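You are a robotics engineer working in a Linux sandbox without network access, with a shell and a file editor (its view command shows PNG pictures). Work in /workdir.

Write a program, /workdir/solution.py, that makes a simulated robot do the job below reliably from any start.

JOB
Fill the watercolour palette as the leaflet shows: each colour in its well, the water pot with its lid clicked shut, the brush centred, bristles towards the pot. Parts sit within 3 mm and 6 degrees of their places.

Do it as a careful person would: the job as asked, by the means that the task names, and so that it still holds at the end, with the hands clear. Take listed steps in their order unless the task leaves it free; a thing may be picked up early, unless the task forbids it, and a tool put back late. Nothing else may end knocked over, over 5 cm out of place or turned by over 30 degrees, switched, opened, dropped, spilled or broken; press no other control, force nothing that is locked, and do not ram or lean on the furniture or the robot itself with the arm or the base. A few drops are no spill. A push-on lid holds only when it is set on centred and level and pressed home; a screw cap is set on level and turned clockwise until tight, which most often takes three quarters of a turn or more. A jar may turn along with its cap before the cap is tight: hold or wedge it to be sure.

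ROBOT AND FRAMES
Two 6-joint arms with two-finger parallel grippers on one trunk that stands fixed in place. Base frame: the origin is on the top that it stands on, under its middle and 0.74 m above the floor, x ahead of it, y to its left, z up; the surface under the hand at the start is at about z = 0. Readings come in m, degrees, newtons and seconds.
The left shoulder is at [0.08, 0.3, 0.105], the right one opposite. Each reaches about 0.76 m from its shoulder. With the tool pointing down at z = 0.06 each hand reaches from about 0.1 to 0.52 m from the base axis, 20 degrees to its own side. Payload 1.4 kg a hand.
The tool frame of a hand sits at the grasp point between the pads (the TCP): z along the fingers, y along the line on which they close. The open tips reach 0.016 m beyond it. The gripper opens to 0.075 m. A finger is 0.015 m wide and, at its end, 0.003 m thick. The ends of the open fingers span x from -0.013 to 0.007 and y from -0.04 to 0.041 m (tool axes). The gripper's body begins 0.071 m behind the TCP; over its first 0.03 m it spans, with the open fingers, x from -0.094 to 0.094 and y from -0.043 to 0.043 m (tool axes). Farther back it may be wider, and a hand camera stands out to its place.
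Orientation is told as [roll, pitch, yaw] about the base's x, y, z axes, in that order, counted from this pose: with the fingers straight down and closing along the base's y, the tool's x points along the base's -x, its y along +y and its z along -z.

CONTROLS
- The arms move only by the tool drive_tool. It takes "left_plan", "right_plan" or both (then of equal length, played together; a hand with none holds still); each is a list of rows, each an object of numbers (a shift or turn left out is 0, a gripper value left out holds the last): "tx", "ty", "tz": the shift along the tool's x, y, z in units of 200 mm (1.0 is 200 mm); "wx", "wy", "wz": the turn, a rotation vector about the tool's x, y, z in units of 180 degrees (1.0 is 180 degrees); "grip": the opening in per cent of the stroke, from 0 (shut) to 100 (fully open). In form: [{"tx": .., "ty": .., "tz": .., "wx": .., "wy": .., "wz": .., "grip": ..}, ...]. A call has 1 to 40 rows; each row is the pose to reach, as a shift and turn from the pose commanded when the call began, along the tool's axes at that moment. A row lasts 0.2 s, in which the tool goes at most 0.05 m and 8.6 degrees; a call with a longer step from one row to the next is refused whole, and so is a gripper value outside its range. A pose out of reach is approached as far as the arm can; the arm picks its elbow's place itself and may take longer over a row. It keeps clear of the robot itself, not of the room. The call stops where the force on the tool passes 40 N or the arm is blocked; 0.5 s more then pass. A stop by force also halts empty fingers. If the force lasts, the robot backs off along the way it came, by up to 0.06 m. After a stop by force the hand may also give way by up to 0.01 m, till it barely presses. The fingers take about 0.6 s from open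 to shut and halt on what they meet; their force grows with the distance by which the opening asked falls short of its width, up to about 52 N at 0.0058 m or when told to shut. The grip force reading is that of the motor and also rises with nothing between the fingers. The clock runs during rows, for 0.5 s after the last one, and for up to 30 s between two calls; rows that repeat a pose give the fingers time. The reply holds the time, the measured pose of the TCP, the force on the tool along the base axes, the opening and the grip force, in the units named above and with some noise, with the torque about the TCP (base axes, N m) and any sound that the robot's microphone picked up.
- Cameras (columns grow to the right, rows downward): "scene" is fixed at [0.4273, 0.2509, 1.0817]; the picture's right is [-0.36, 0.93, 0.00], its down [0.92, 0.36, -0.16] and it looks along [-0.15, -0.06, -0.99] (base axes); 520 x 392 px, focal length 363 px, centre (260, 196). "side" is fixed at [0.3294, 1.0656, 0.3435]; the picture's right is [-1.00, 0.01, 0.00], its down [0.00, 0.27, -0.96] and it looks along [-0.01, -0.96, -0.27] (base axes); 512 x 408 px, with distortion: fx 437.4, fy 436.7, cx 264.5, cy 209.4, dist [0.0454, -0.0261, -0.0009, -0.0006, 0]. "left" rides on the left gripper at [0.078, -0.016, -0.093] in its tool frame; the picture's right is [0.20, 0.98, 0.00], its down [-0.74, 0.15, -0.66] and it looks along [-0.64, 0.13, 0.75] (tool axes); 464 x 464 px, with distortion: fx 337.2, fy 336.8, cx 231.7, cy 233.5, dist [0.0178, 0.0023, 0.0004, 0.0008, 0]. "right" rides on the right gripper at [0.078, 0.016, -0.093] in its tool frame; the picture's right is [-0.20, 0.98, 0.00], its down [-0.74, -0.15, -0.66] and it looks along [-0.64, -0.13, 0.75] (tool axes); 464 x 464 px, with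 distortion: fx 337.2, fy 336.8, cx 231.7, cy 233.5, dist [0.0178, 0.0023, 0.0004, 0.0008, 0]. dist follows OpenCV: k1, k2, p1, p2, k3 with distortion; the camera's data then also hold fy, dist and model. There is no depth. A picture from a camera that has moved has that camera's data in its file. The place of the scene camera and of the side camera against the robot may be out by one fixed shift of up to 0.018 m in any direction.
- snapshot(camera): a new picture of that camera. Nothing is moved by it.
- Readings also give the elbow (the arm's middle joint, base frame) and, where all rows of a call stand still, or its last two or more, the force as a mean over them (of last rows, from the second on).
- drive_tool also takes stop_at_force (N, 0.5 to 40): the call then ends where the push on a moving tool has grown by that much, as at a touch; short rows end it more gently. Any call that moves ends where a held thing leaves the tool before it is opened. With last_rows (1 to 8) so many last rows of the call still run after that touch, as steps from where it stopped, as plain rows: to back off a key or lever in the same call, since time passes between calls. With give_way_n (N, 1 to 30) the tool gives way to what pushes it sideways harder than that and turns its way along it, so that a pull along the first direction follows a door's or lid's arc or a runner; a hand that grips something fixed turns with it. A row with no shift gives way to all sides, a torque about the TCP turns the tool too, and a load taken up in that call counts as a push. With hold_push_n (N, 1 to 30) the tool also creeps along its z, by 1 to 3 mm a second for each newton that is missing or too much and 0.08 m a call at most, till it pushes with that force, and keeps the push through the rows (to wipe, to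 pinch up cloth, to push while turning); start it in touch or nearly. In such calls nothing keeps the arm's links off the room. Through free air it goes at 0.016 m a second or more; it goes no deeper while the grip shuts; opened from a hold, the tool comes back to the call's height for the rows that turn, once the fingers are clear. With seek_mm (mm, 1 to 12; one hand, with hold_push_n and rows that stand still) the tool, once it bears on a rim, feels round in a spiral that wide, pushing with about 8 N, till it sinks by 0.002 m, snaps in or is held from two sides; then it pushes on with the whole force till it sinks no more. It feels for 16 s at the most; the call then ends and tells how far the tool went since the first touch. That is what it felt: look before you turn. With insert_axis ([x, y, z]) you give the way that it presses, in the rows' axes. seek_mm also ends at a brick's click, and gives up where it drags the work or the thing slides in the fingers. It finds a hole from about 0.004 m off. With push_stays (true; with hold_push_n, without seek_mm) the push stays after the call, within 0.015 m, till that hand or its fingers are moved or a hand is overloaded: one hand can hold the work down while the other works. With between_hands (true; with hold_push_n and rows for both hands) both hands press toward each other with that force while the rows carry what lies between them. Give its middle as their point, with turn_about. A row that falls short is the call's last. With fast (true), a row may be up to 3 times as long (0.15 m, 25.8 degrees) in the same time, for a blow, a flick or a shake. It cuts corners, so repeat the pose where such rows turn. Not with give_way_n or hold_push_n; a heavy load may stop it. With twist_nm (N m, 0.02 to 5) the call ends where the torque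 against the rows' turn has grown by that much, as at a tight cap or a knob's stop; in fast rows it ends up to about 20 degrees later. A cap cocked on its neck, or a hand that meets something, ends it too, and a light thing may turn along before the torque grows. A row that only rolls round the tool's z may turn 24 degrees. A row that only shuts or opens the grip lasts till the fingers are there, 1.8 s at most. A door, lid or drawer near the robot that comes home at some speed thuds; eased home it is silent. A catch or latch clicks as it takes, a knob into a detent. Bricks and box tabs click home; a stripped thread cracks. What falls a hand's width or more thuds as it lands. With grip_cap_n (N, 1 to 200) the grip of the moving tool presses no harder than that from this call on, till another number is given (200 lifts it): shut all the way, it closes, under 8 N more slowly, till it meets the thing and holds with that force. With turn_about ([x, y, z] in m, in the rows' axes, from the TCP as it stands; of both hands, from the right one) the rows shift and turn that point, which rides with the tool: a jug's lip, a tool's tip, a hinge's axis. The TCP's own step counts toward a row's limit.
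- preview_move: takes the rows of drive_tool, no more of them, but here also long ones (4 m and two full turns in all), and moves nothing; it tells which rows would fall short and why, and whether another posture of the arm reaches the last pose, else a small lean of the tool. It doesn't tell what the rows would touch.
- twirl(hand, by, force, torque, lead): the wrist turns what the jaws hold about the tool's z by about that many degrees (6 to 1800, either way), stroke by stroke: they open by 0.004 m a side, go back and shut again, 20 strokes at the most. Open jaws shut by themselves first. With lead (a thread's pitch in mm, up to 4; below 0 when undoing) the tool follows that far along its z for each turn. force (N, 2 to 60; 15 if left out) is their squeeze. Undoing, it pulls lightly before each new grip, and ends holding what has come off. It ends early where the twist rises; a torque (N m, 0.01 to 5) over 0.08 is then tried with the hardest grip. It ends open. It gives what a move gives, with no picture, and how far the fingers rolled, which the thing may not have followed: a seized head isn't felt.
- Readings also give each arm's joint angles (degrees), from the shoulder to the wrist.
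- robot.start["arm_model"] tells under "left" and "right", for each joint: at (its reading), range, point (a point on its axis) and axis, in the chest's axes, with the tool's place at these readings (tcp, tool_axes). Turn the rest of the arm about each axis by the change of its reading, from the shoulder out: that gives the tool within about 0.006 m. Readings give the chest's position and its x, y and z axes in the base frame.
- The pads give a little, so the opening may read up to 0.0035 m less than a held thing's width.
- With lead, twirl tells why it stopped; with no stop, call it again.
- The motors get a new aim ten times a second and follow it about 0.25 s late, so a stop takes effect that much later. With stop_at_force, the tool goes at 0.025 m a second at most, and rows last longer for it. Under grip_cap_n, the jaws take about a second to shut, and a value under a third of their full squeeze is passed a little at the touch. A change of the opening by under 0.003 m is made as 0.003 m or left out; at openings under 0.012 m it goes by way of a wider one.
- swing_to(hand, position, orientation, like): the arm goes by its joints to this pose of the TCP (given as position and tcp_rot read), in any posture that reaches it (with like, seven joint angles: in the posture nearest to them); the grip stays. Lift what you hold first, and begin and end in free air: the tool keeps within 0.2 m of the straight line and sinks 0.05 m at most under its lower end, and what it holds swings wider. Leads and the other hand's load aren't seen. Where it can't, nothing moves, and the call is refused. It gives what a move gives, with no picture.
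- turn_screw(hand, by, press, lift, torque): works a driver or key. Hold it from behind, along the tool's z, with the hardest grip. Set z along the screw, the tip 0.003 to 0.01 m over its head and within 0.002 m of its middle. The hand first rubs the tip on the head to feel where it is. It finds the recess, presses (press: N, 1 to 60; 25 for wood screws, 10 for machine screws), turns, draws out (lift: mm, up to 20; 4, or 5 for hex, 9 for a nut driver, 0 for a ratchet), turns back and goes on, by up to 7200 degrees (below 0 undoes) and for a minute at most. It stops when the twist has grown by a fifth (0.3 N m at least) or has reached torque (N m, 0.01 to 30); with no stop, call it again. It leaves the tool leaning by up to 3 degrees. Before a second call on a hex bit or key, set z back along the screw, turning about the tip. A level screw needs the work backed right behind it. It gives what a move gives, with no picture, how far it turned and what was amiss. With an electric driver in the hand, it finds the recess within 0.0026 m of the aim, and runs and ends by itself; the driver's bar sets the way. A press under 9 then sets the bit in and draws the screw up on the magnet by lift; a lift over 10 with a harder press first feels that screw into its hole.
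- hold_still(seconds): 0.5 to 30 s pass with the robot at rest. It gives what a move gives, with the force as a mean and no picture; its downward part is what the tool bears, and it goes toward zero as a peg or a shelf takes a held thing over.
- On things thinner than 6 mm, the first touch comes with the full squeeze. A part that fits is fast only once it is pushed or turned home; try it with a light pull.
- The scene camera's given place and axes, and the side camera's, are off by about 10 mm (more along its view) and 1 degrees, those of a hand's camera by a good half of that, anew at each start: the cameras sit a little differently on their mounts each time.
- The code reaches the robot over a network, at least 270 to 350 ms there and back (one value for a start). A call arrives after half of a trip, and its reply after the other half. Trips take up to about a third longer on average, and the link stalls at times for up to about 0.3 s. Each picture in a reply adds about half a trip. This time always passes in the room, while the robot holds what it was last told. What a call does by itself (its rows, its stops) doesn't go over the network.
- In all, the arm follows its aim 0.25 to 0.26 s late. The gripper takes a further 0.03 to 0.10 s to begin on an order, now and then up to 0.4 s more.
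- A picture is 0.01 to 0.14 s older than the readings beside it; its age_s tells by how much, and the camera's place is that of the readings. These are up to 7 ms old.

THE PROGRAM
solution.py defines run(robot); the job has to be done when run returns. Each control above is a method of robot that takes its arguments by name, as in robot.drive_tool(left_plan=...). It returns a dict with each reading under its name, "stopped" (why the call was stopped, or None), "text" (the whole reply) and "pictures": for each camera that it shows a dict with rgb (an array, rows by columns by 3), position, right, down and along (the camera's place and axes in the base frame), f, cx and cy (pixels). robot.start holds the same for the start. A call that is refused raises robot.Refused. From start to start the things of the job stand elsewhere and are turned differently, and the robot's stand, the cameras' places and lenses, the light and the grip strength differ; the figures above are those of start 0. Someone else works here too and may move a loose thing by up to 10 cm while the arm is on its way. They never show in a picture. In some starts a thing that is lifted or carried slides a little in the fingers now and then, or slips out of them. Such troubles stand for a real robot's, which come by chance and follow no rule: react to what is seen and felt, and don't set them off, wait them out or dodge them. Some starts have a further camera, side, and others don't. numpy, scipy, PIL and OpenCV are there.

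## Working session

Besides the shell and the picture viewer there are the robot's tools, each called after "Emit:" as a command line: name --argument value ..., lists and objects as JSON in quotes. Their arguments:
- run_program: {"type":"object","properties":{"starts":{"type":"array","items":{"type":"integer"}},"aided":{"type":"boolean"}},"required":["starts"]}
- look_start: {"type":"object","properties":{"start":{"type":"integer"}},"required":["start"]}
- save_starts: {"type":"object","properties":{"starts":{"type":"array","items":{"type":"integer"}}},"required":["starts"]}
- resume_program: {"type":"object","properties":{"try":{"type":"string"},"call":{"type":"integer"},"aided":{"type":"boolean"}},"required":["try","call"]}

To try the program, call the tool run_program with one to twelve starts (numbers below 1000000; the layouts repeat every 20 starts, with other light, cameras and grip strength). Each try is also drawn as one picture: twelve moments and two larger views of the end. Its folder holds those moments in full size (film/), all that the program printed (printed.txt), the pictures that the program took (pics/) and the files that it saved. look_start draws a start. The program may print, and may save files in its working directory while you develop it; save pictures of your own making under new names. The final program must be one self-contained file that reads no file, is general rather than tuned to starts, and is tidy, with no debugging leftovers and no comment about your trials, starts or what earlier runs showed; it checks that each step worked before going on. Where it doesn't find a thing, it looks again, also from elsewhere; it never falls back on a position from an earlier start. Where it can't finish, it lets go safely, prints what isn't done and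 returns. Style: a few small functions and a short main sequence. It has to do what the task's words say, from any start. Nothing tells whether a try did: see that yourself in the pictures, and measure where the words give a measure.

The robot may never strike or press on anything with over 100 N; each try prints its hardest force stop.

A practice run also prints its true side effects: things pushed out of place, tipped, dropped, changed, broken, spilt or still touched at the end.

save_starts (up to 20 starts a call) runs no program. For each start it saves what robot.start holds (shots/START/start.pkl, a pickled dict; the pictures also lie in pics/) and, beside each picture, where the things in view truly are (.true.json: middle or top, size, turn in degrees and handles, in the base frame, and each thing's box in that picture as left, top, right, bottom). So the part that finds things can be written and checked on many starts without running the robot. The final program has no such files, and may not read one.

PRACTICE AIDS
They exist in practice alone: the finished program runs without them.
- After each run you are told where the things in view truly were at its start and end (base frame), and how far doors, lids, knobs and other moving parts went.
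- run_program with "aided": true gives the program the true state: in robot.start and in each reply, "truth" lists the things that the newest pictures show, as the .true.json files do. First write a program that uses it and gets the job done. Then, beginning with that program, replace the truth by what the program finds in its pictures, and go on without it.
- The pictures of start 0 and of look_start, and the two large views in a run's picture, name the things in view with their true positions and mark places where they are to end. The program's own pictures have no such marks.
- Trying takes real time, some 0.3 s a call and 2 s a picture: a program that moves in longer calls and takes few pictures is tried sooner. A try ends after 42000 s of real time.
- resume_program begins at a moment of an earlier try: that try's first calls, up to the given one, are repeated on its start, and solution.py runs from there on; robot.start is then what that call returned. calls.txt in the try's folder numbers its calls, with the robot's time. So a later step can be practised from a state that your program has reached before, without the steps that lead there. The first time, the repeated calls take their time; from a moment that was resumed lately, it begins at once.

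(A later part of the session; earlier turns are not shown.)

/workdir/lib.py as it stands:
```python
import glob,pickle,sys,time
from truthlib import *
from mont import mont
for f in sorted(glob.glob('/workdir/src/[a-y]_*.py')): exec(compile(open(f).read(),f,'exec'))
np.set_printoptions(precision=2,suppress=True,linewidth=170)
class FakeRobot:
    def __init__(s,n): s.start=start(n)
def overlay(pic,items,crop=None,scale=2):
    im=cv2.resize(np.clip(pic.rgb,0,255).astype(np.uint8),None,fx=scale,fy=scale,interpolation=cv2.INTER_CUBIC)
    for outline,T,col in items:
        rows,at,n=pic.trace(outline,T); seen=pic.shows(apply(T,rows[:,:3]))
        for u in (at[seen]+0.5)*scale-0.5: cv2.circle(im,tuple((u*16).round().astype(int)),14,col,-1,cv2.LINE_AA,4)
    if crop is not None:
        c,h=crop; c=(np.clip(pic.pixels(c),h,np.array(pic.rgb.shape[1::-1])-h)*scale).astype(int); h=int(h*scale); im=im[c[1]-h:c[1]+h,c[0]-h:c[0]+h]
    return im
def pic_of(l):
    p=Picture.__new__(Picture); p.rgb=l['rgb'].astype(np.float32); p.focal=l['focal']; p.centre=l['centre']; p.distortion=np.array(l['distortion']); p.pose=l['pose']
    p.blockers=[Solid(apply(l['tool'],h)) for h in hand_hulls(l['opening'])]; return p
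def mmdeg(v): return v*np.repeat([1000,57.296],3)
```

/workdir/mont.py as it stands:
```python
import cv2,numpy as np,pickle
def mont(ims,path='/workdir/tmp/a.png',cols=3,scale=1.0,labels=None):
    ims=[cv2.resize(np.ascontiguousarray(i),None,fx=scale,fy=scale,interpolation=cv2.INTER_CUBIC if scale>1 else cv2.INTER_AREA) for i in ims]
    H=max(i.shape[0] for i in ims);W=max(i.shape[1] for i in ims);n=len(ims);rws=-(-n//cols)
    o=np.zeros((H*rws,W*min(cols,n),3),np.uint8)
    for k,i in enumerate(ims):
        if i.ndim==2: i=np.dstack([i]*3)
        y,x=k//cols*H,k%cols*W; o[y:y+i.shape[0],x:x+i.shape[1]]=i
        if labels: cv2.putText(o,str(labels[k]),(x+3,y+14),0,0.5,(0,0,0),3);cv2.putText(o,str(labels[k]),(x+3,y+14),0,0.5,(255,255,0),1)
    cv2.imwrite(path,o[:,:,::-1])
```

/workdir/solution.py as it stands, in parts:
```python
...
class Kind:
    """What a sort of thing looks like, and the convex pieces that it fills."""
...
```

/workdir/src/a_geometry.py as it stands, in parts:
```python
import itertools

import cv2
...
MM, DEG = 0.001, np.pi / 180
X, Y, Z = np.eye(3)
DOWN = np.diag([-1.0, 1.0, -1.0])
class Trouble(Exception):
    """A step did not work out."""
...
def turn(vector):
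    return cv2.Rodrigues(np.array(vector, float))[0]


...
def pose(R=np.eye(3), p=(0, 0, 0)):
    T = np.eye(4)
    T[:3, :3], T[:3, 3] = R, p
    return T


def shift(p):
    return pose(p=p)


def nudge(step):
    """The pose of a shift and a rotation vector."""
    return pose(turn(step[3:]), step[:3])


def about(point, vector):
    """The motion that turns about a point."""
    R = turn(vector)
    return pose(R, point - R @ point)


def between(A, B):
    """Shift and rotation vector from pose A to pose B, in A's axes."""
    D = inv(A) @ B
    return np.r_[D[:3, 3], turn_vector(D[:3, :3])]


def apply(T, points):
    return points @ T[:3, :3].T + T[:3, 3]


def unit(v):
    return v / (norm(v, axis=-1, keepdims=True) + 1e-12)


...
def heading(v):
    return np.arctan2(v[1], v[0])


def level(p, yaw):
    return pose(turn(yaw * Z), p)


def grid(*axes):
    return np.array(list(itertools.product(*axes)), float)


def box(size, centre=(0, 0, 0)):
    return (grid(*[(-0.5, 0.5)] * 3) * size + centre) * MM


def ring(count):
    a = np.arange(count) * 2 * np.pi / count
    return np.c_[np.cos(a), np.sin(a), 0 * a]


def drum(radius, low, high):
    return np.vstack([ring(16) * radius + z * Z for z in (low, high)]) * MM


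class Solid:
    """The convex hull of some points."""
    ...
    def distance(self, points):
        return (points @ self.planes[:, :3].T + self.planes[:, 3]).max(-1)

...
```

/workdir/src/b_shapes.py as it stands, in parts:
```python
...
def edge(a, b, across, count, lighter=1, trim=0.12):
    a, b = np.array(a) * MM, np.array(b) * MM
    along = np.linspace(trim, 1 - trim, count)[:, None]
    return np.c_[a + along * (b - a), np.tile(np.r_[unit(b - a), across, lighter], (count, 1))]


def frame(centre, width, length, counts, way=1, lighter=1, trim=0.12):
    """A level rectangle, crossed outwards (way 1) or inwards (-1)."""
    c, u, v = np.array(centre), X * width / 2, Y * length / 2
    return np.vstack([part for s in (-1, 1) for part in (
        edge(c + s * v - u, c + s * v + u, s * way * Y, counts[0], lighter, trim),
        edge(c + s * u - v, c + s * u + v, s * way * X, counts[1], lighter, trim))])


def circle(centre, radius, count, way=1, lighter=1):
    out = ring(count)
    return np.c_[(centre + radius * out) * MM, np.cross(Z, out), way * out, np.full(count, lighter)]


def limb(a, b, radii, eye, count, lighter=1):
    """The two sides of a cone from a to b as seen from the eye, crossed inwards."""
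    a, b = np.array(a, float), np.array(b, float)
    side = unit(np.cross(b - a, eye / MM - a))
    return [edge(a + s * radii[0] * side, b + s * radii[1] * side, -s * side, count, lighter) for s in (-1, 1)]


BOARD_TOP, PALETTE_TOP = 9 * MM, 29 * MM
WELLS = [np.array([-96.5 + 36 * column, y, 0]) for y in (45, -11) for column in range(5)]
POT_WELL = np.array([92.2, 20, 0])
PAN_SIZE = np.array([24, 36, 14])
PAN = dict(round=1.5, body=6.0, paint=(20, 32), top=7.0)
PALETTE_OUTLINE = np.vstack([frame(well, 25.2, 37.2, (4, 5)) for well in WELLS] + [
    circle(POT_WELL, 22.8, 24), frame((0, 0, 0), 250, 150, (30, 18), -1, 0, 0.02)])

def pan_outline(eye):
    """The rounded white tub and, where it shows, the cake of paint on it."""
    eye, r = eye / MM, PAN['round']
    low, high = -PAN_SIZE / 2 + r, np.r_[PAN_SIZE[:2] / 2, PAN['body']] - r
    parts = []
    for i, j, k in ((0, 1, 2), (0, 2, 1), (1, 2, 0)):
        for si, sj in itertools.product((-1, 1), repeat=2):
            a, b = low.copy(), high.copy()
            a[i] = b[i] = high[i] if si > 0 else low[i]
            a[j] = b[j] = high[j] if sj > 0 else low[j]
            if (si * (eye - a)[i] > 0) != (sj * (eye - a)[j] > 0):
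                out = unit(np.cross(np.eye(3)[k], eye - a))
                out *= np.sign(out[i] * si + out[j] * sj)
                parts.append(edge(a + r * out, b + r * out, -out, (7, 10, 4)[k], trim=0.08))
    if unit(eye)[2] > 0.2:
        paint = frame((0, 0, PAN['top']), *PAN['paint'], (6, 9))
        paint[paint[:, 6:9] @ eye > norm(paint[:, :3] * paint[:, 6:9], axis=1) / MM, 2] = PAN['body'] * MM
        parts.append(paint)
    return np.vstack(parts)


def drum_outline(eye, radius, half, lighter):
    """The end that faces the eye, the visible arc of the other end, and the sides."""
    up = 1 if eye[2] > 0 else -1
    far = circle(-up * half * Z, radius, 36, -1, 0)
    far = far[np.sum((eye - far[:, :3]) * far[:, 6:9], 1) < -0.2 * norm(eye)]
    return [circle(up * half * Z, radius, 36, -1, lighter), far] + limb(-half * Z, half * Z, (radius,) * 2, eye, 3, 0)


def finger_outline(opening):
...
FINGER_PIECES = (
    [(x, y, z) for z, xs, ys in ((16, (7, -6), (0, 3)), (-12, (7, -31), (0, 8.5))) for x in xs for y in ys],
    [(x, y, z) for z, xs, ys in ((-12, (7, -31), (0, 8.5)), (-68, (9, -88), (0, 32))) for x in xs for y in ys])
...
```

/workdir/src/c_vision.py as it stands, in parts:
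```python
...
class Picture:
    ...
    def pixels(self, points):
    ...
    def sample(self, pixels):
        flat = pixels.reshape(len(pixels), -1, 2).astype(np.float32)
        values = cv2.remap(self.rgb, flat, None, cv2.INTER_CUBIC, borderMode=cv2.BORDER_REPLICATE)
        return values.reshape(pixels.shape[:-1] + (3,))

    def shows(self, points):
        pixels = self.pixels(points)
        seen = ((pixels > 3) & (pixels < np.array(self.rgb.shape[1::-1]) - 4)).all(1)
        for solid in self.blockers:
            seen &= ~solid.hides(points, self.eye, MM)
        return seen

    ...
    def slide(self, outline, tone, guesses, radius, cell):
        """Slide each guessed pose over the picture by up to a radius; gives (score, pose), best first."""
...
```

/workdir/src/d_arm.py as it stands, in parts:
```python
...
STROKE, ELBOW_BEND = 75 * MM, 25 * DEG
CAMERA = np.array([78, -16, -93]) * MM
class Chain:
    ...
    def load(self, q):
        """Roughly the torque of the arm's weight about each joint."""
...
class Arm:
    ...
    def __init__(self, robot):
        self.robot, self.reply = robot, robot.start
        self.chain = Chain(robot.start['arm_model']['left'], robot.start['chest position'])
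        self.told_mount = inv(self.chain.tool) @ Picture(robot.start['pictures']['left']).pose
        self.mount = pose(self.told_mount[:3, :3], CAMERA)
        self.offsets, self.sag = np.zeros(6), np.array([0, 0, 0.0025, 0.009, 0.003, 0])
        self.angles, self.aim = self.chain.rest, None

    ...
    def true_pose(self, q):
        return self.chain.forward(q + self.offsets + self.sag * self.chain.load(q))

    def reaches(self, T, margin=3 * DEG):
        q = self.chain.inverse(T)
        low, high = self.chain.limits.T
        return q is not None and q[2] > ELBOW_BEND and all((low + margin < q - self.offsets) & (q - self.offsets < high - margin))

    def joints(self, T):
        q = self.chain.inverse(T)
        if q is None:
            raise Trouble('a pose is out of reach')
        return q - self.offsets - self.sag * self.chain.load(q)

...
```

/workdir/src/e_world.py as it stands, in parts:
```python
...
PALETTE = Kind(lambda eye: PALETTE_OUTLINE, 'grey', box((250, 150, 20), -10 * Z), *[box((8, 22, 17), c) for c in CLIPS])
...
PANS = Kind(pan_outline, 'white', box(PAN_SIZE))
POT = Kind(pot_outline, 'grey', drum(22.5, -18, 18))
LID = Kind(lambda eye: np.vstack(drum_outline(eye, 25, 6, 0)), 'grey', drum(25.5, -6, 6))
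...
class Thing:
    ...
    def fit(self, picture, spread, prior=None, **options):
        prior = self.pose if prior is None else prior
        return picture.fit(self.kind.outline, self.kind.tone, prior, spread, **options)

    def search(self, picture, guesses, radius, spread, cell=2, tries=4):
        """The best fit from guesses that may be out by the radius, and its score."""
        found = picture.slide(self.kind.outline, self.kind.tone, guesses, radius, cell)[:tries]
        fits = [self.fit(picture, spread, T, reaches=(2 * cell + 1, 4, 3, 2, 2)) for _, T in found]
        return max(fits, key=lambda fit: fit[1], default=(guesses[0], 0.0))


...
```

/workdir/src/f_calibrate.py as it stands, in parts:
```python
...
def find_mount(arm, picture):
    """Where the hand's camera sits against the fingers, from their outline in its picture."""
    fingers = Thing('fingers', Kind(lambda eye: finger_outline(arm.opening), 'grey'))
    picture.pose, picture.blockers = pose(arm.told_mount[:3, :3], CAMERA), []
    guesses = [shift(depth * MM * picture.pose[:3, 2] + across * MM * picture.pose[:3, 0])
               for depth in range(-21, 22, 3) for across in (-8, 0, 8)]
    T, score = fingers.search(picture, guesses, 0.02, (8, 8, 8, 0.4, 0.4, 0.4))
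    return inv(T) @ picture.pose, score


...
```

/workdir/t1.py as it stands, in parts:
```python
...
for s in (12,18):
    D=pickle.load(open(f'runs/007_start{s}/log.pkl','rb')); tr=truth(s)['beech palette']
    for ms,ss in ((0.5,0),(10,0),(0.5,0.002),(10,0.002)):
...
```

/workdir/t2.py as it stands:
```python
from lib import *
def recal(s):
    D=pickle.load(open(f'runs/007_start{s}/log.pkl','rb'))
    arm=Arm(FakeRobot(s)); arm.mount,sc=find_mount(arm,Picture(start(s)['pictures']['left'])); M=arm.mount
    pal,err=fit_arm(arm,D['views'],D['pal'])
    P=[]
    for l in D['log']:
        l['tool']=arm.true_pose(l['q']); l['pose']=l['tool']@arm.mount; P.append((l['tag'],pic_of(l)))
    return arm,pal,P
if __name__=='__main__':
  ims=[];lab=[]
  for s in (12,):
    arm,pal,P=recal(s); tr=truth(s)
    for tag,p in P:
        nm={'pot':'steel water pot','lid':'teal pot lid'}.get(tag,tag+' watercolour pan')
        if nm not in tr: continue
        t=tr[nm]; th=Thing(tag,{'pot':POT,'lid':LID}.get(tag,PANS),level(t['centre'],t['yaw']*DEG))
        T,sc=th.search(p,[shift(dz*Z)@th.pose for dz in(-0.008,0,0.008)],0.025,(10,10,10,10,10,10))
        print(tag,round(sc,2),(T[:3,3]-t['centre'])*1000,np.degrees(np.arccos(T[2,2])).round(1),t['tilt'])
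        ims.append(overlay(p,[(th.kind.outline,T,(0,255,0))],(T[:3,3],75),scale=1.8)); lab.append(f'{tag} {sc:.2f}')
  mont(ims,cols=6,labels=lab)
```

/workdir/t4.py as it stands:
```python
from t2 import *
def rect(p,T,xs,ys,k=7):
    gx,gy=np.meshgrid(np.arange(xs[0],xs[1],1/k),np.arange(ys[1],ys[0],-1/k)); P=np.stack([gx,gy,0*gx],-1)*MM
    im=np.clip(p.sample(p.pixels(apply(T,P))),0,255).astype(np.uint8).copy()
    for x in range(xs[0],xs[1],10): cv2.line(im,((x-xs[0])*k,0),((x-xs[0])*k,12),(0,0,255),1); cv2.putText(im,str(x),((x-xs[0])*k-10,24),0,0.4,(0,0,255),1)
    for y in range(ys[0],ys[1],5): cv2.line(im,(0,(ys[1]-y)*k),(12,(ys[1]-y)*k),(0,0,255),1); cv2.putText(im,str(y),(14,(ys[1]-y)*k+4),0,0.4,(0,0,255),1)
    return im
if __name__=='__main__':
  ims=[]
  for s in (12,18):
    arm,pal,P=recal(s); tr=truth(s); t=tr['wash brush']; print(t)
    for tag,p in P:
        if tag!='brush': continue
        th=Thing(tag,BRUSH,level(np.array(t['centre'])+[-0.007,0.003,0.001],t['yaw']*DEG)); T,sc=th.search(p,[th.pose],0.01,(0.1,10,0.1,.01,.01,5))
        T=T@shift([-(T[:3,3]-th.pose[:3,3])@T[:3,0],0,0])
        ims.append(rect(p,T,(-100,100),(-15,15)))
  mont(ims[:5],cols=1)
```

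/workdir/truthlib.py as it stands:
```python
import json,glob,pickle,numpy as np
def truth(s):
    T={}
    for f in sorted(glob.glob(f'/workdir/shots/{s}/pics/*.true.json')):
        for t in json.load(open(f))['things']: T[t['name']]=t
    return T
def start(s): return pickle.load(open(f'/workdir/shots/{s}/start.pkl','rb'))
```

View /workdir/tmp/a.png

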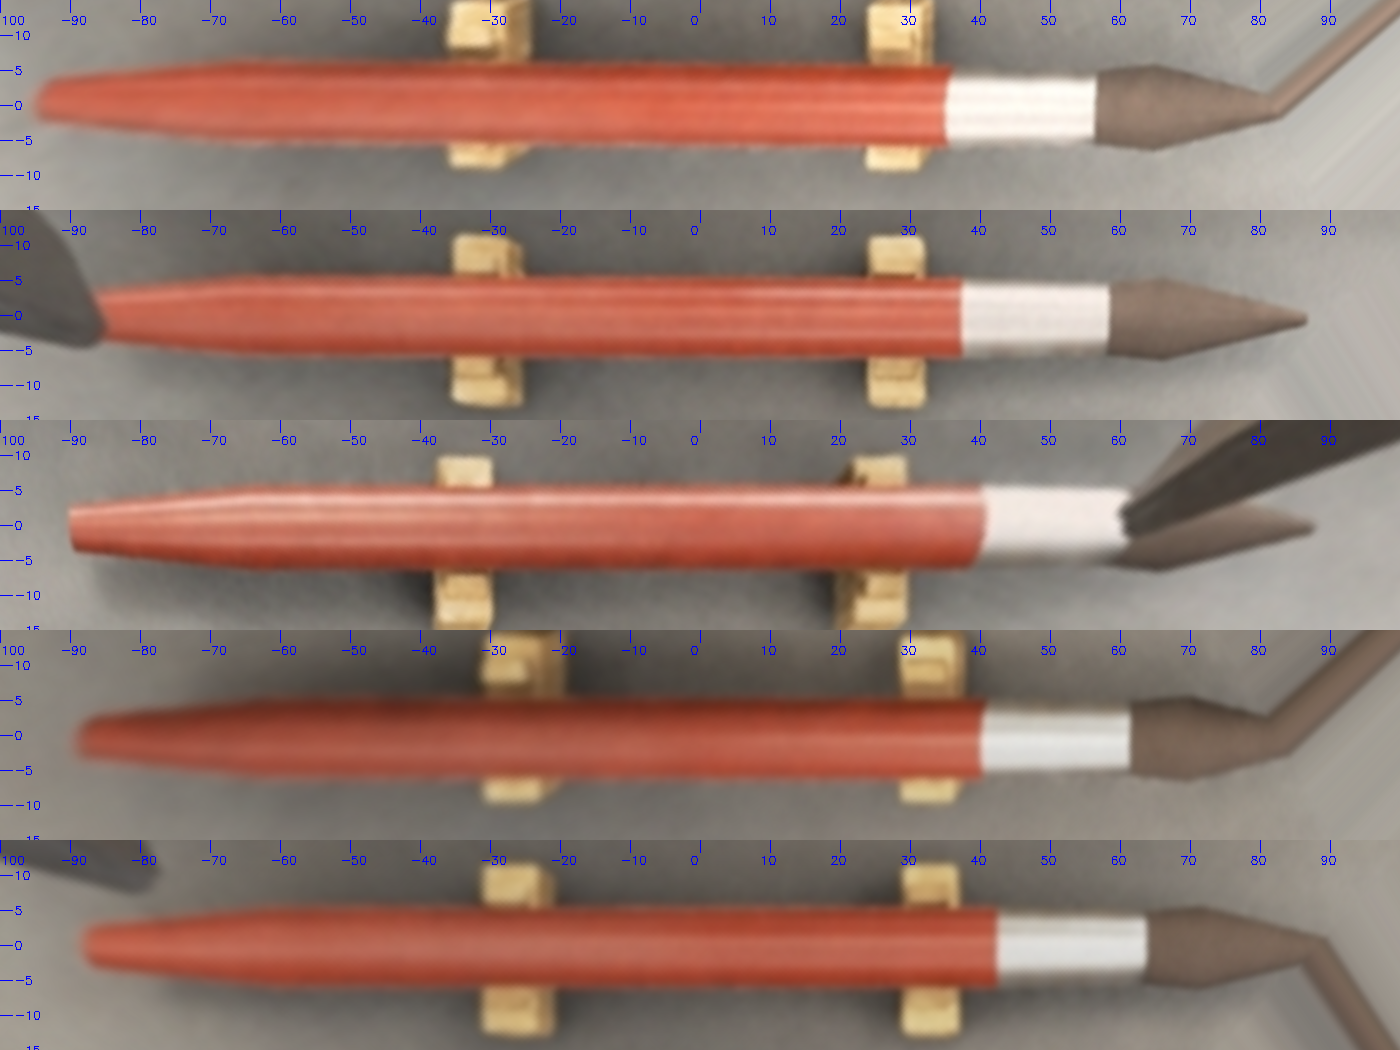

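```bash
cd /workdir; python3 - <<'E'
s=open('src/b_shapes.py').read()
a=s.index('def pan_outline'); b=s.index('def drum_outline')
s=s[:a]+'''def tub_outline(eye):
    """The edges of a pan that stand against the background."""
    eye, half, parts = eye / MM, PAN_SIZE / 2 - [0.1, 0.1, 0.3], []
    for i, j, k in ((0, 1, 2), (0, 2, 1), (1, 2, 0)):
        for si, sj in itertools.product((-1, 1), repeat=2):
            if (si * eye[i] > half[i]) != (sj * eye[j] > half[j]):
                corner, along = half * (si * AXES[i] + sj * AXES[j]), half * AXES[k]
                side = unit(np.cross(along, eye - corner))
                parts.append(edge(corner - along, corner + along, -side * np.sign(side @ corner), (7, 10, 4)[k]))
    return np.vstack(parts)


def pan_outline(eye):
    return np.vstack([tub_outline(eye)] + [PAINT_OUTLINE] * int(unit(eye)[2] > 0.2))


'''+s[b:]
s=s.replace("PAN = dict(round=1.5, body=6.0, paint=(20, 32), top=7.0)\n","PAINT_OUTLINE = frame((0, 0, 6.7), 21.3, 33.3, (6, 9))\n")
open('src/b_shapes.py','w').write(s)
s=open('src/a_geometry.py').read()
s=s.replace("X, Y, Z = np.eye(3)","X, Y, Z = AXES = np.eye(3)")
open('src/a_geometry.py','w').write(s)
E
cat > t5.py <<'E'
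from t2 import *
for s in (12,18):
    arm,pal,P=recal(s); tr=truth(s); D=pickle.load(open(f'runs/007_start{s}/log.pkl','rb')); obs=[]
    for (tag,p),l in zip(P,D['log']):
        nm={'pot':'steel water pot','lid':'teal pot lid'}.get(tag,tag+' watercolour pan')
        if nm not in tr or tr[nm]['tilt']>0: continue
        t=tr[nm]; th=Thing(tag,{'pot':POT,'lid':LID}.get(tag,PANS),level(t['centre'],t['yaw']*DEG))
        T,sc=th.search(p,[shift(dz*Z)@th.pose for dz in(-0.008,0,0.008)],0.025,(10,10,10,10,10,10))
        if sc>0.5: obs.append((l['q'],(inv(p.pose)@T)[:3,3],np.array(t['centre'])))
        if s==12: print(tag,round(sc,2),(T[:3,3]-t['centre'])*1000,np.degrees(np.arccos(T[2,2])).round(1))
    t=tr['beech palette']; PT=level(np.r_[t['centre'][:2],0.029],t['yaw']*DEG); M=arm.mount; sag=arm.sag.copy()
    for free in (0,1):
      def f(x):
        arm.offsets=x[:6]; arm.mount=M@nudge(x[6:12]); arm.sag=sag+x[12:18]; B=nudge(x[18:24])
        a=np.array([between(B@arm.true_pose(q),PT@nudge(np.r_[x[24:26],0,0,0,x[26]])@inv(seen)@inv(arm.mount)) for q,seen in D['views']])/np.repeat([0.7*MM,0.2*DEG],3)
        b=np.array([apply(B@arm.true_pose(q)@arm.mount,c)-w for q,c,w in obs])/MM
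        return np.r_[a.ravel(),b.ravel(),x/sp]
      sp=np.r_[[5*DEG]*6,[3*MM]*3,[0.3*DEG]*3,np.array([1e-3,1,1,3,2,1e-3])*0.003,np.r_[[10*MM]*3,[1*DEG]*3]*(free+1e-4),0.3*MM,0.3*MM,0.3*DEG]
      r=least_squares(f,np.zeros(27),x_scale=sp,loss='soft_l1'); x=r.x
      print(s,'cost',round(r.cost,1),'off',np.degrees(x[:6]),'mount',(arm.mount[:3,3]-M[:3,3])*1000,'sag',(sag+x[12:18])*1000,'base',mmdeg(x[18:24]))
E
python3 t5.py
```

```text
pot 0.79 [-4.33  3.03  1.55] 0.2
pot 0.72 [-4.81  3.95  2.35] 0.9
pot 0.8 [-3.51  3.07  1.89] 1.1
lid 0.73 [-3.66  0.28  2.45] 0.9
lid 0.71 [-4.45  0.89  3.49] 0.7
lid 0.8 [-3.92 -0.21  2.99] 0.9
yellow 0.81 [-8.11  7.21  1.01] 2.7
yellow 0.77 [-7.99  7.24  2.29] 0.8
yellow 0.82 [-7.98  8.35  1.8 ] 1.6
red 0.76 [-6.3  10.52  0.29] 0.7
red 0.73 [-6.17 10.53  1.38] 1.0
red 0.85 [-4.62  8.88  3.61] 1.3
green 0.81 [-6.8  -0.07  2.73] 0.5
green 0.77 [-6.11  1.53  4.11] 1.4
black 0.73 [-6.43  6.83  0.71] 1.0
black 0.72 [-5.96  7.07  0.65] 1.3
black 0.79 [-5.98  7.5   1.11] 0.8
blue 0.75 [-10.62   6.65   0.75] 1.6
blue 0.8 [-10.59   6.06   1.74] 1.2
blue 0.81 [-9.61  7.28  1.76] 0.8
12 cost 157.4 off [ 0.72  2.6  -2.23  0.61  2.43  1.42] mount [ 0.03  0.88 -3.41] sag [ 0.   -1.63  4.72  3.39  2.62  0.  ] base [ 0. -0.  0.  0. -0. -0.]
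12 cost 21.3 off [ 0.28  0.69 -0.21  1.58  2.18  1.31] mount [-0.2   0.34  0.12] sag [ 0.    0.58  1.43 12.58  3.15 -0.  ] base [ 8.65 -1.68 -3.68 -0.36 -1.15 -0.4 ]
18 cost 170.4 off [-0.13  3.    1.48 -0.33  1.03  3.53] mount [-0.02  0.92 -6.38] sag [ 0.   -2.75 -3.14  2.31  3.16  0.  ] base [ 0.  0.  0.  0.  0. -0.]
18 cost 18.1 off [-0.38  0.4   0.07  1.37  0.14  3.38] mount [-0.2   0.08  0.54] sag [-0.    1.02  1.08 14.04  3.12 -0.  ] base [ 9.91  2.51 -5.57  0.2  -1.27 -0.34]
```

```bash
cd /workdir; python3 - <<'E'
s=open('t5.py').read()
s=s.replace("for free in (0,1):","for free in ([1,1,0,0,0,0],[1,1,1,0,0,0],[1,1,1,0,0,1],[1,1,1,1,1,1]):").replace("*(free+1e-4)","*(np.array(free)+1e-4)").replace("        if s==12: print","        if 0: print")
open('t5.py','w').write(s)
E
python3 t5.py; python3 -c "
from lib import *
for s in range(0,20,3): st=start(s); print(st['chest position'],st['chest axes'],st['arm_model']['left']['point'][0])"
```

```text
12 cost 38.1 off [ 0.73 -1.33  0.59  1.23  2.31  1.32] mount [-0.43  0.28  4.66] sag [ 0.    1.36  0.53 22.69  3.05 -0.  ] base [10.01 -2.06 -0.    0.   -0.   -0.  ]
12 cost 36.1 off [ 0.71 -1.35  0.39  1.78  2.28  1.3 ] mount [-0.34  0.17  0.46] sag [ 0.    1.32  0.15 14.29  3.    0.  ] base [10.15 -2.12 -6.05  0.   -0.   -0.  ]
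12 cost 36.0 off [ 0.33 -1.35  0.4   1.78  2.28  1.3 ] mount [-0.34  0.17  0.46] sag [ 0.    1.32  0.15 14.29  3.    0.  ] base [ 8.13 -1.7  -6.05  0.   -0.   -0.39]
12 cost 21.3 off [ 0.28  0.69 -0.21  1.58  2.18  1.31] mount [-0.2   0.34  0.12] sag [ 0.    0.58  1.43 12.58  3.15 -0.  ] base [ 8.65 -1.68 -3.68 -0.36 -1.15 -0.4 ]
18 cost 41.1 off [ 0.21 -0.66  2.25  0.78  0.83  3.49] mount [-0.46  0.03  2.6 ] sag [ 0.    0.38 -3.49 21.38  3.1  -0.  ] base [ 9.89  1.51 -0.    0.   -0.   -0.  ]
18 cost 40.1 off [ 0.24 -0.62  2.15  1.34  0.83  3.54] mount [-0.43  0.03  0.27] sag [ 0.    0.3  -4.63 17.74  3.08 -0.  ] base [10.02  1.77 -4.48  0.   -0.   -0.  ]
18 cost 40.0 off [-0.09 -0.62  2.15  1.34  0.83  3.54] mount [-0.43  0.03  0.27] sag [-0.    0.31 -4.63 17.74  3.08 -0.  ] base [ 8.32  2.12 -4.48  0.   -0.   -0.32]
18 cost 18.1 off [-0.38  0.4   0.07  1.37  0.14  3.38] mount [-0.2   0.08  0.54] sag [-0.    1.02  1.08 14.04  3.12 -0.  ] base [ 9.91  2.51 -5.57  0.2  -1.27 -0.34]
[0.0001, 0.0001, 0.105] [[1.0, 0.0, 0.0], [0.0, 1.0, 0.0], [0.0, 0.0, 1.0]] [0.06, 0.3, -0.0409]
[-0.0001, 0.0, 0.105] [[1.0, 0.0, 0.0], [0.0, 1.0, 0.0], [0.0, 0.0, 1.0]] [0.06, 0.3, -0.0409]
[-0.0, -0.0001, 0.1051] [[1.0, 0.0, 0.0], [0.0, 1.0, 0.0], [0.0, 0.0, 1.0]] [0.06, 0.3, -0.0409]
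[0.0001, -0.0001, 0.105] [[1.0, 0.0, 0.0], [0.0, 1.0, 0.0], [0.0, 0.0, 1.0]] [0.06, 0.3, -0.0409]
[-0.0001, 0.0001, 0.1051] [[1.0, 0.0, 0.0], [0.0, 1.0, 0.0], [0.0, 0.0, 1.0]] [0.06, 0.3, -0.0409]
[0.0001, 0.0, 0.105] [[1.0, 0.0, 0.0], [0.0, 1.0, 0.0], [0.0, 0.0, 1.0]] [0.06, 0.3, -0.0409]
[-0.0001, 0.0002, 0.1051] [[1.0, 0.0, 0.0], [0.0, 1.0, 0.0], [0.0, 0.0, 1.0]] [0.06, 0.3, -0.0409]
```

```bash
cd /workdir; cat > t6.py <<'E'
from t4 import *
A=[];B=[];ims=[]
ds=np.arange(1.5,14,0.25)
for s in (12,18):
    arm,pal,P=recal(s); th=Thing('p',PALETTE,pal)
    for tag,p in P:
        if tag not in('clips','cal'): continue
        T,sc=th.fit(p,(3,3,3,1,1,1)); eye=apply(inv(T),p.eye)
        for lst,base in ((A,np.vstack([frame(w,25.2,37.2,(4,5),trim=0.3) for w in WELLS])),(B,circle(POT_WELL,22.8,48))):
            e=eye-base[:,:3]; k=-(e*base[:,6:9]).sum(1)/e[:,2]; ok=(k>0.5)&(k<1.3)&p.shows(apply(T,base[:,:3]))
            if ok.any():
                pts=base[ok,None,:3]-ds[:,None]*MM*Z; lst.append(p.sample(p.pixels(apply(T,pts))).mean(-1))
        if tag=='clips' and s==12:
            for cx in (-40,20):
                c=np.array([cx,-56,8])*MM
                if not p.shows(apply(T,c[None]))[0]: continue
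                print(unit(eye-c))
                im=overlay(p,[],(apply(T,c),40),scale=5); u0=np.clip(p.pixels(apply(T,c)),40,424)
                for pt,col in [((cx+a,-56+b,z),col) for a in(-4,4) for b,z,col in ((-8,0,(0,255,0)),(8,0,(0,255,0)),(-10,16,(0,0,255)),(10,16,(0,0,255)))]:
                    u=(p.pixels(apply(T,np.array(pt)*MM))+0.5)*5-(u0*5).astype(int)+200; cv2.circle(im,tuple(u.astype(int)),2,col,-1)
                ims.append(im)
for L in (A,B):
    m=np.vstack(L).mean(0); print(np.c_[ds[1:-1],m[1:-1],m[2:]-m[:-2]][::2].T.round(1))
mont(ims,cols=4)
E
python3 t6.py
```

```text
[0.48 0.21 0.85]
[0.18 0.24 0.96]
[ 0.37 -0.19  0.91]
[ 0.04 -0.2   0.98]
[-0.18 -0.39  0.9 ]
[-0.48 -0.35  0.8 ]
[ 0.   -0.31  0.95]
[-0.33 -0.3   0.9 ]
[[  1.8   2.2   2.8   3.2   3.8   4.2   4.8   5.2   5.8   6.2   6.8   7.2   7.8   8.2   8.8   9.2   9.8  10.2  10.8  11.2  11.8  12.2  12.8  13.2]
 [ 87.9  84.4  82.6  81.5  81.4  83.1  88.1  96.7 107.3 117.7 126.2 132.1 135.8 138.  139.5 140.7 142.  143.4 144.9 146.5 148.  149.4 150.7 151.9]
 [ -5.   -2.5  -1.4  -0.7   0.6   3.2   6.8   9.8  10.8   9.6   7.2   4.7   2.8   1.8   1.3   1.3   1.3   1.5   1.5   1.6   1.5   1.4   1.3   1.2]]
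[[  1.8   2.2   2.8   3.2   3.8   4.2   4.8   5.2   5.8   6.2   6.8   7.2   7.8   8.2   8.8   9.2   9.8  10.2  10.8  11.2  11.8  12.2  12.8  13.2]
 [ 80.2  77.7  76.1  74.4  72.5  70.7  68.9  67.3  65.8  64.4  63.2  62.1  61.4  62.   64.7  69.9  76.9  84.2  90.8  96.2 100.3 103.1 105.4 107.5]
 [ -3.7  -1.9  -1.6  -1.9  -1.8  -1.8  -1.7  -1.6  -1.4  -1.3  -1.2  -0.9  -0.2   1.6   4.    6.2   7.3   6.9   6.1   4.7   3.5   2.4   2.2   2.1]]
```

View /workdir/tmp/a.png

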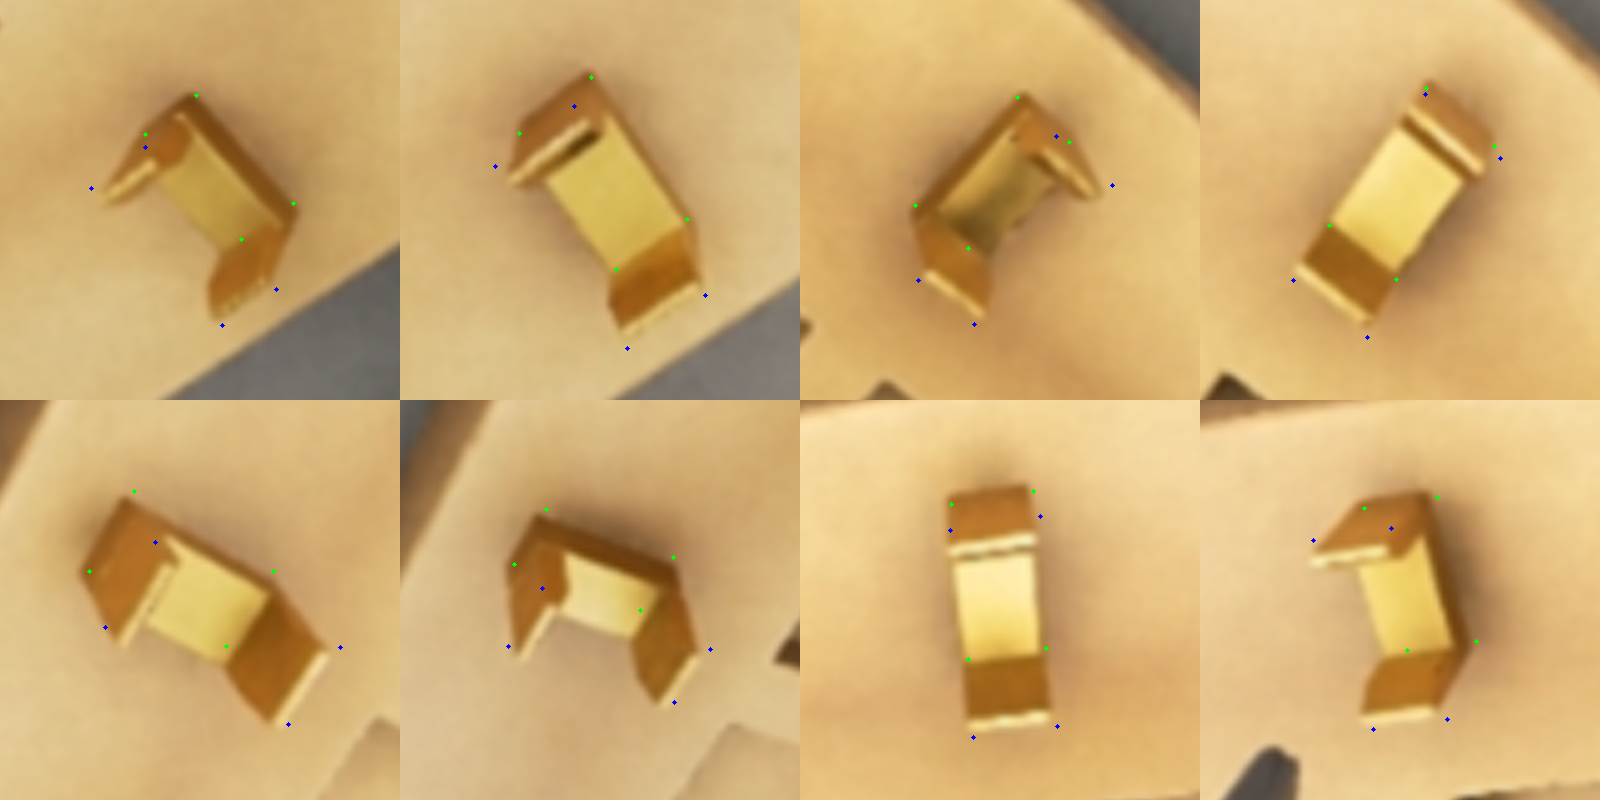

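```bash
cd /workdir; mkdir -p old; cp -r src old/src_1; cat > src/e_world.py <<'E'


# ---------------------------------------------------------------- the things on the table

class Thing:
    """Something with an outline to find in pictures and convex hulls to keep clear of."""
    tone, hulls = 'white', ()

    def __init__(self, name, place=None):
        self.name, self.place, self.pose, self.done = name, place, None, False

    def solids(self):
        return [] if self.pose is None else [Solid(apply(self.pose, hull)) for hull in self.hulls]

    def fit(self, picture, spread, prior=None, **options):
        return picture.fit(self.outline, self.tone, self.pose if prior is None else prior, spread, **options)

    def search(self, picture, guesses, radius, spread, cell=2, tries=4):
        """The best fit from guesses that may be out by the radius, and its score."""
        found = picture.slide(self.outline, self.tone, guesses, radius, cell)[:tries]
        fits = [self.fit(picture, spread, T, reaches=(2 * cell + 1, 4, 3, 2, 2)) for _, T in found]
        return max(fits, key=lambda fit: fit[1], default=(guesses[0], 0.0))


class Board(Thing):
    tone, hulls = 'grey', [box((640, 270, 30), -15 * Z)]

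    def outline(self, eye):
        return frame((0, 0, 0), 640, 270, (40, 20), -1, 0, 0.02)


class Leaflet(Thing):
    hulls = [np.array([(x, y, z) for x in (-215, 215) for y, z in ((-100, 0), (52, 268), (100, 268), (100, 0))]) * MM]

    def outline(self, eye):
        a, b, c, d = (-210, -96, 2), (210, -96, 2), (210, 57, 265), (-210, 57, 265)
        return np.vstack([edge(a, b, Y, 30), edge(d, c, -Y, 30), edge(a, d, X, 20), edge(b, c, -X, 20)])


class Palette(Thing):
    hulls = [box((250, 150, 20), -10 * Z)] + [box((8, 17, 17), (x, -56, 8.5)) for x in (-40, 20)]
    rim = frame((0, 0, 0), 250, 150, (30, 18), -1, 0, 0.02)

    def __init__(self, parts):
        super().__init__('palette')
        self.parts = parts

    def outline(self, eye):
        return np.vstack([self.rim] + [part.mark() + np.r_[part.place[:3, 3], np.zeros(7)] for part in self.parts])


class Part(Thing):
    """A thing that belongs at a place in the palette's frame."""
    bite, twins = 8 * MM, [np.eye(4)]

    def mark(self):
        """What shows of its place on the palette."""
        return np.zeros((0, 10))

    def holds(self):
        """Pairs of a closing direction and an upward one, in its own frame."""
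        up = AXES[np.abs(self.pose[2, :3]).argmax()]
        return [(side * axis, up * np.sign(self.pose[2, :3] @ up)) for axis in AXES if not axis @ up for side in (-1, 1)]

    def extent(self, axis):
        return np.ptp(self.hulls[0] @ axis)


class Pan(Part):
    hulls, twins = [box(PAN_SIZE)], [np.eye(4), level((0, 0, 0), np.pi)]
    paint, well = frame((0, 0, 6.7), 21.3, 33.3, (6, 9)), frame(-Z, 25.2, 37.2, (4, 5))

    def outline(self, eye):
        painted = unit(eye)[2] > 0.2 and self.name != 'white pan'
        return np.vstack([tub_outline(eye)] + [self.paint] * int(painted))

    def mark(self):
        return self.paint[1::2] if self.done else self.well

    def ways_in(self):
        """Dip one corner into the well, draw it into the well's corner, and lay the pan level."""
        for sides in grid((-1, 1), (-1, 1), [0]):
            tilt, corner = np.cross(Z, sides * [7.5, 5, 0]) * DEG, (sides - Z) * PAN_SIZE / 2 * MM
            yield [shift((sides * aside + Z * up) * MM) @ about(corner, tilt * share)
                   for aside, up, share in ((-2, 10, 1), (-2, 3.3, 1), (2, 3.3, 1), (1.8, 2, 0.3), (0.5, 1, 0))]


class Round(Part):
    twins = [level((0, 0, 0), yaw * DEG) for yaw in range(0, 360, 15)]

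    def holds(self):
        if abs(self.pose[2, 2]) < 0.7:
            return [(side * Z, unit(self.pose[2, :3] * [1, 1, 0])) for side in (-1, 1)]
        return [(across, Z * np.sign(self.pose[2, 2])) for across in ring(16)]


class Pot(Round):
    tone, hulls, bite = 'grey', [drum(22, -18, 18)], 15 * MM

    def outline(self, eye):
        return np.vstack(drum_outline(eye, 22, 18, 1) + [circle(18 * Z, 20.8, 36)] * int(eye[2] > 0))

    def mark(self):
        return super().mark() if self.done else circle(-8 * Z, 22.8, 24)

    def ways_in(self):
        for side in ring(4):
            tilt, edge_point = np.cross(Z, side) * 6 * DEG, (22 * side - 18 * Z) * MM
            yield [shift((side * aside + Z * up) * MM) @ about(edge_point, tilt * share)
                   for aside, up, share in ((-2, 14, 1), (-2, 7, 1), (2, 7, 1), (1.8, 5, 0.2), (0.5, 1, 0))]


class Lid(Round):
    tone, hulls, bite = 'grey', [drum(25, -6, 6)], 9 * MM

    def outline(self, eye):
        return np.vstack(drum_outline(eye, 25, 6, 0))

    def ways_in(self):
        yield [shift(up * MM * Z) for up in (14, 2)]


class Brush(Part):
    tone, hulls, bite = 'red', [box((173, 12, 12))], 10 * MM

    def outline(self, eye):
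        handle = ((-86.5, -61.5, (3, 5.9), 6), (-61.5, 0, (5.9, 5.9), 10), (0, 38.5, (5.9, 5.5), 8))
        sides = [side for a, b, radii, count in handle for side in limb(a * X, b * X, radii, eye, count)]
        return np.vstack(sides + [band(-86.5, 3, eye, X, 1), band(38.5, 5.4, eye, -X, 1), band(58.5, 5, eye, X, 0)])

    def holds(self):
        return [(side * Y, Z) for side in (-1, 1)]

    def ways_in(self):
        yield [shift(up * MM * Z) for up in (17, 1)]


def all_parts():
    """The parts in the order of the leaflet's steps, each with its place."""
    pans = [Pan(f'{colour} pan', shift((well + Z) * MM)) for colour, well in zip(COLOURS, WELLS)]
    return pans + [Pot('water pot', shift((POT_WELL + 8 * Z) * MM)), Lid('lid', shift((POT_WELL + 22 * Z) * MM)),
                   Brush('brush', shift(np.array([1.4, -56, 10]) * MM))]
E
cat > src/f_clear.py <<'E'


# ---------------------------------------------------------------- keeping clear of them

def wire(corners, gap):
    """The corners, and points along all lines between them."""
    points = np.vstack([np.linspace(a, b, int(norm(a - b) / gap) + 2) for a, b in itertools.combinations(corners, 2)])
    return np.vstack([corners, points[np.unique((points / (0.6 * gap)).round(), axis=0, return_index=True)[1]]])


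ARM_BASE = np.array([0.06, 0.3, 0])
FIXTURES = [Solid(box((4000, 4000, 100), -50 * Z)), Solid(drum(58, 0, 110)), Solid(drum(32, 0, 800)),
            Solid(drum(52, 0, 170) + ARM_BASE)]
BALL = unit(grid(*[(-1, 0, 1)] * 3))
FINGER_POINTS = np.vstack([wire(np.array(piece) * MM, gap * MM) for piece, gap in zip(FINGER_PIECES, (6, 16))])
BODY_POINTS = np.vstack([wire(box((108, 110, 26), (-42, 0, -78)), 30 * MM), drum(34, -190, -130) - 44 * MM * X,
                         np.linspace([-0.01, 0, -0.11], CAMERA, 8)])


def clearance(arm, T, opening, solids, load=np.zeros((0, 3))):
    """The least gap between the hand, with the points that it carries, and the solids."""
    finger = FINGER_POINTS + Y * opening / 2
    camera = arm.mount[:3, 3] + 19 * MM * BALL + 5 * MM * unit(CAMERA)
    wrist = apply(T @ inv(arm.chain.tool), arm.chain.wrist)
    motor = wrist + 0.055 * unit(np.cross(np.cross(Z, wrist - ARM_BASE), -T[:3, 2])) + 0.045 * BALL
    points = np.vstack([apply(T, np.vstack([finger, finger * [1, -1, 1], BODY_POINTS, camera, load])), motor])
    return min(solid.distance(points).min() for solid in solids if norm(solid.centre - T[:3, 3]) < solid.radius + 0.3)


def outward(p):
    return unit((p - ARM_BASE) * [1, 1, 0])


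def stance(p, lean, roll):
    """The tool's axes over a place: leaned away from the arm's base, then rolled."""
    return turn(heading(outward(p)) * Z) @ turn(-lean * DEG * Y) @ DOWN @ turn(roll * DEG * Z)


def exits(arm, T):
    """Postures above a pose, drawn in or leaned only as far as need be."""
    out, found = outward(T[:3, 3]), []
    for height in (0.02, 0.045, 0.08, 0.13):
        options = sorted(grid((0, 15, 30, 50, 80, -20), (0, 7, 15, 30)), key=lambda c: abs(c[0]) + 2 * c[1])
        poses = (shift(height * Z - back * MM * out) @ about(T[:3, 3], lean * DEG * np.cross(out, Z)) @ T for back, lean in options)
        found += [arm.joints(above) for above in itertools.islice(filter(arm.reaches, poses), 1)]
    return found


def route(arm, goal, opening, solids, load):
    """The shortest of some chains of postures that lead to a pose clear of the solids."""
    start, first, last = arm.tool, arm.angles, arm.joints(goal)
    ends = [(T[:3, 3], clearance(arm, T, opening, solids, load) - 2 * MM) for T in (start, goal)]

    @functools.cache
    def free(a, b):
        for q in np.linspace(a, b, int(np.abs(np.subtract(b, a)).max() / (3 * DEG)) + 3)[1:]:
            T = arm.true_pose(q)
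            need = min([20 * MM] + [gap + 0.25 * max(norm(T[:3, 3] - p) - 0.01, 0) for p, gap in ends])
            if clearance(arm, T, opening, solids, load) < need:
                return False
        return True

    hubs = [[np.r_[first[0] * a + last[0] * (1 - a), np.radians([0, 100, 65, 90]), first[5] * b + last[5] * (1 - b)]]
            for a, b in grid((0, 0.5, 1), (0, 0.5, 1))]
    hubs += [[np.r_[0, hubs[0][0][1:5], q[5]] for q in (first, last)]]
    ups, downs = ([[]] + [[q] for q in exits(arm, T)] for T in (start, goal))
    paths = [[first] + up + hub + down + [last] for up in ups for hub in [[]] + hubs for down in downs]
    for path in sorted(paths, key=lambda path: norm(np.diff(path, axis=0) * [1, 1, 1, 0.5, 0.5, 0.2], axis=1).sum()):
        if all(free(tuple(a), tuple(b)) for a, b in zip(path, path[1:])):
            return path[1:]
    raise Trouble('there is no clear way for the arm')


def viewpoints(arm, target, solids, distance, roll=0, lean=0):
    """Poses from which the hand's camera looks steeply at a place, past the fingertips; the best come first."""
    options = []
    for leaning, rolling, farther, raise_by in grid(range(-10, 50, 10), range(-100, 101, 25), (0, 0.03, 0.07), (14, 0)):
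        R = stance(target, leaning, rolling)
        ray = R @ arm.mount[:3, :3] @ turn(raise_by * DEG * X) @ Z
        T = pose(R, target - (distance + farther) * ray - R @ arm.mount[:3, 3])
        cost = 60 * (1 + ray[2]) + 150 * farther + abs(rolling - roll) / 6 + abs(leaning - lean) / 6 - raise_by / 5
        options.append((cost, T))
    for _, T in sorted(options, key=lambda option: option[0]):
        if arm.reaches(T) and clearance(arm, T, STROKE, solids) > 25 * MM:
            yield T
E
git mv 2>/dev/null; mv src/f_calibrate.py src/g_calibrate.py
python3 - <<'E'
s=open('src/g_calibrate.py').read()
s=s.replace("""    fingers = Thing('fingers', Kind(lambda eye: finger_outline(arm.opening), 'grey'))
""","""    fingers = Thing('fingers')
    fingers.tone, fingers.outline = 'grey', lambda eye: finger_outline(arm.opening)
""")
open('src/g_calibrate.py','w').write(s)
s=open('src/a_geometry.py').read()
s=s.replace("import itertools\n","import functools\nimport itertools\n")
open('src/a_geometry.py','w').write(s)
s=open('src/b_shapes.py').read()
a=s.index("PAINT_OUTLINE ="); b=s.index("\n\ndef tub_outline")
s=s[:a]+s[b:]
a=s.index("def pan_outline"); b=s.index("def drum_outline")
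s=s[:a]+s[b:]
s=s.replace("BOARD_TOP, PALETTE_TOP =",'''def band(x, radius, eye, across, lighter):
    """The visible part of a ring round the x axis."""
    facing = unit(eye * [0, 1, 1])
    out = np.array([turn(a * X) @ facing for a in np.linspace(-0.8, 0.8, 5)])
    return np.c_[(x * X + radius * out) * MM, np.cross(X, out), np.tile(np.r_[across, lighter], (5, 1))]


COLOURS = ['white', 'yellow', 'orange', 'red', 'pink', 'purple', 'blue', 'green', 'brown', 'black']
BOARD_TOP, PALETTE_TOP =''')
open('src/b_shapes.py','w').write(s)
s=open('src/d_arm.py').read()
s=s.replace("np.array([0, 0, 0.0025, 0.009, 0.003, 0])","np.array([0, 0.0005, 0.0015, 0.012, 0.003, 0])")
open('src/d_arm.py','w').write(s)
E
cat > t1.py <<'E'
from lib import *
for s in (12,18):
    D=pickle.load(open(f'runs/007_start{s}/log.pkl','rb')); pal=Palette(all_parts())
    for l,(q,seen) in zip(D['log'],D['views']):
        p=pic_of(l); o=[]
        for pal.tone in ('grey','white'):
            T,sc=pal.fit(p,(20,20,20,4,4,4),p.pose@seen); o+=[round(sc,2),mmdeg(between(p.pose@seen,T))]
        print(*o)
E
python3 t1.py
```

```text
0.9 [ 0. -0.  0. -0. -0. -0.] 0.89 [ 0.    0.    0.03 -0.01 -0.01 -0.  ]
0.88 [ 0. -0.  0.  0. -0. -0.] 0.87 [ 0.01  0.02  0.02 -0.   -0.01  0.  ]
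0.86 [ 0. -0. -0.  0.  0.  0.] 0.85 [ 0.    0.01  0.01 -0.01  0.   -0.  ]
0.86 [ 0.  0. -0. -0. -0. -0.] 0.85 [-0.    0.01  0.04 -0.01  0.01  0.  ]
0.86 [ 0.  0. -0.  0.  0.  0.] 0.86 [ 0.    0.    0.01 -0.   -0.    0.  ]
0.88 [ 0. -0.  0.  0. -0.  0.] 0.87 [ 0.01  0.01  0.02 -0.   -0.01  0.  ]
0.87 [-0. -0. -0.  0. -0.  0.] 0.86 [ 0.    0.01  0.02 -0.01 -0.   -0.  ]
0.9 [-0. -0.  0.  0. -0. -0.] 0.9 [ 0.    0.01  0.02 -0.01 -0.01  0.  ]
0.83 [-0.  0. -0.  0. -0.  0.] 0.82 [ 0.   -0.    0.01  0.01 -0.   -0.  ]
0.85 [-0.  0. -0. -0.  0.  0.] 0.84 [ 0.01  0.    0.02 -0.   -0.   -0.  ]
0.85 [-0. -0.  0. -0. -0. -0.] 0.84 [ 0.01 -0.    0.01  0.01  0.01  0.01]
0.84 [-0. -0.  0.  0.  0. -0.] 0.83 [-0.   -0.01  0.04  0.    0.02  0.  ]
0.8 [-0. -0. -0.  0.  0. -0.] 0.79 [ 0.01 -0.01  0.02  0.01 -0.01 -0.  ]
0.86 [-0.   -0.   -0.01  0.01 -0.   -0.  ] 0.85 [ 0.01  0.01  0.01  0.   -0.   -0.  ]
0.82 [ 0.  0. -0.  0.  0. -0.] 0.81 [ 0.   -0.    0.01  0.   -0.   -0.  ]
0.85 [-0. -0.  0. -0. -0. -0.] 0.84 [ 0.01 -0.01  0.02  0.01 -0.01 -0.  ]
```

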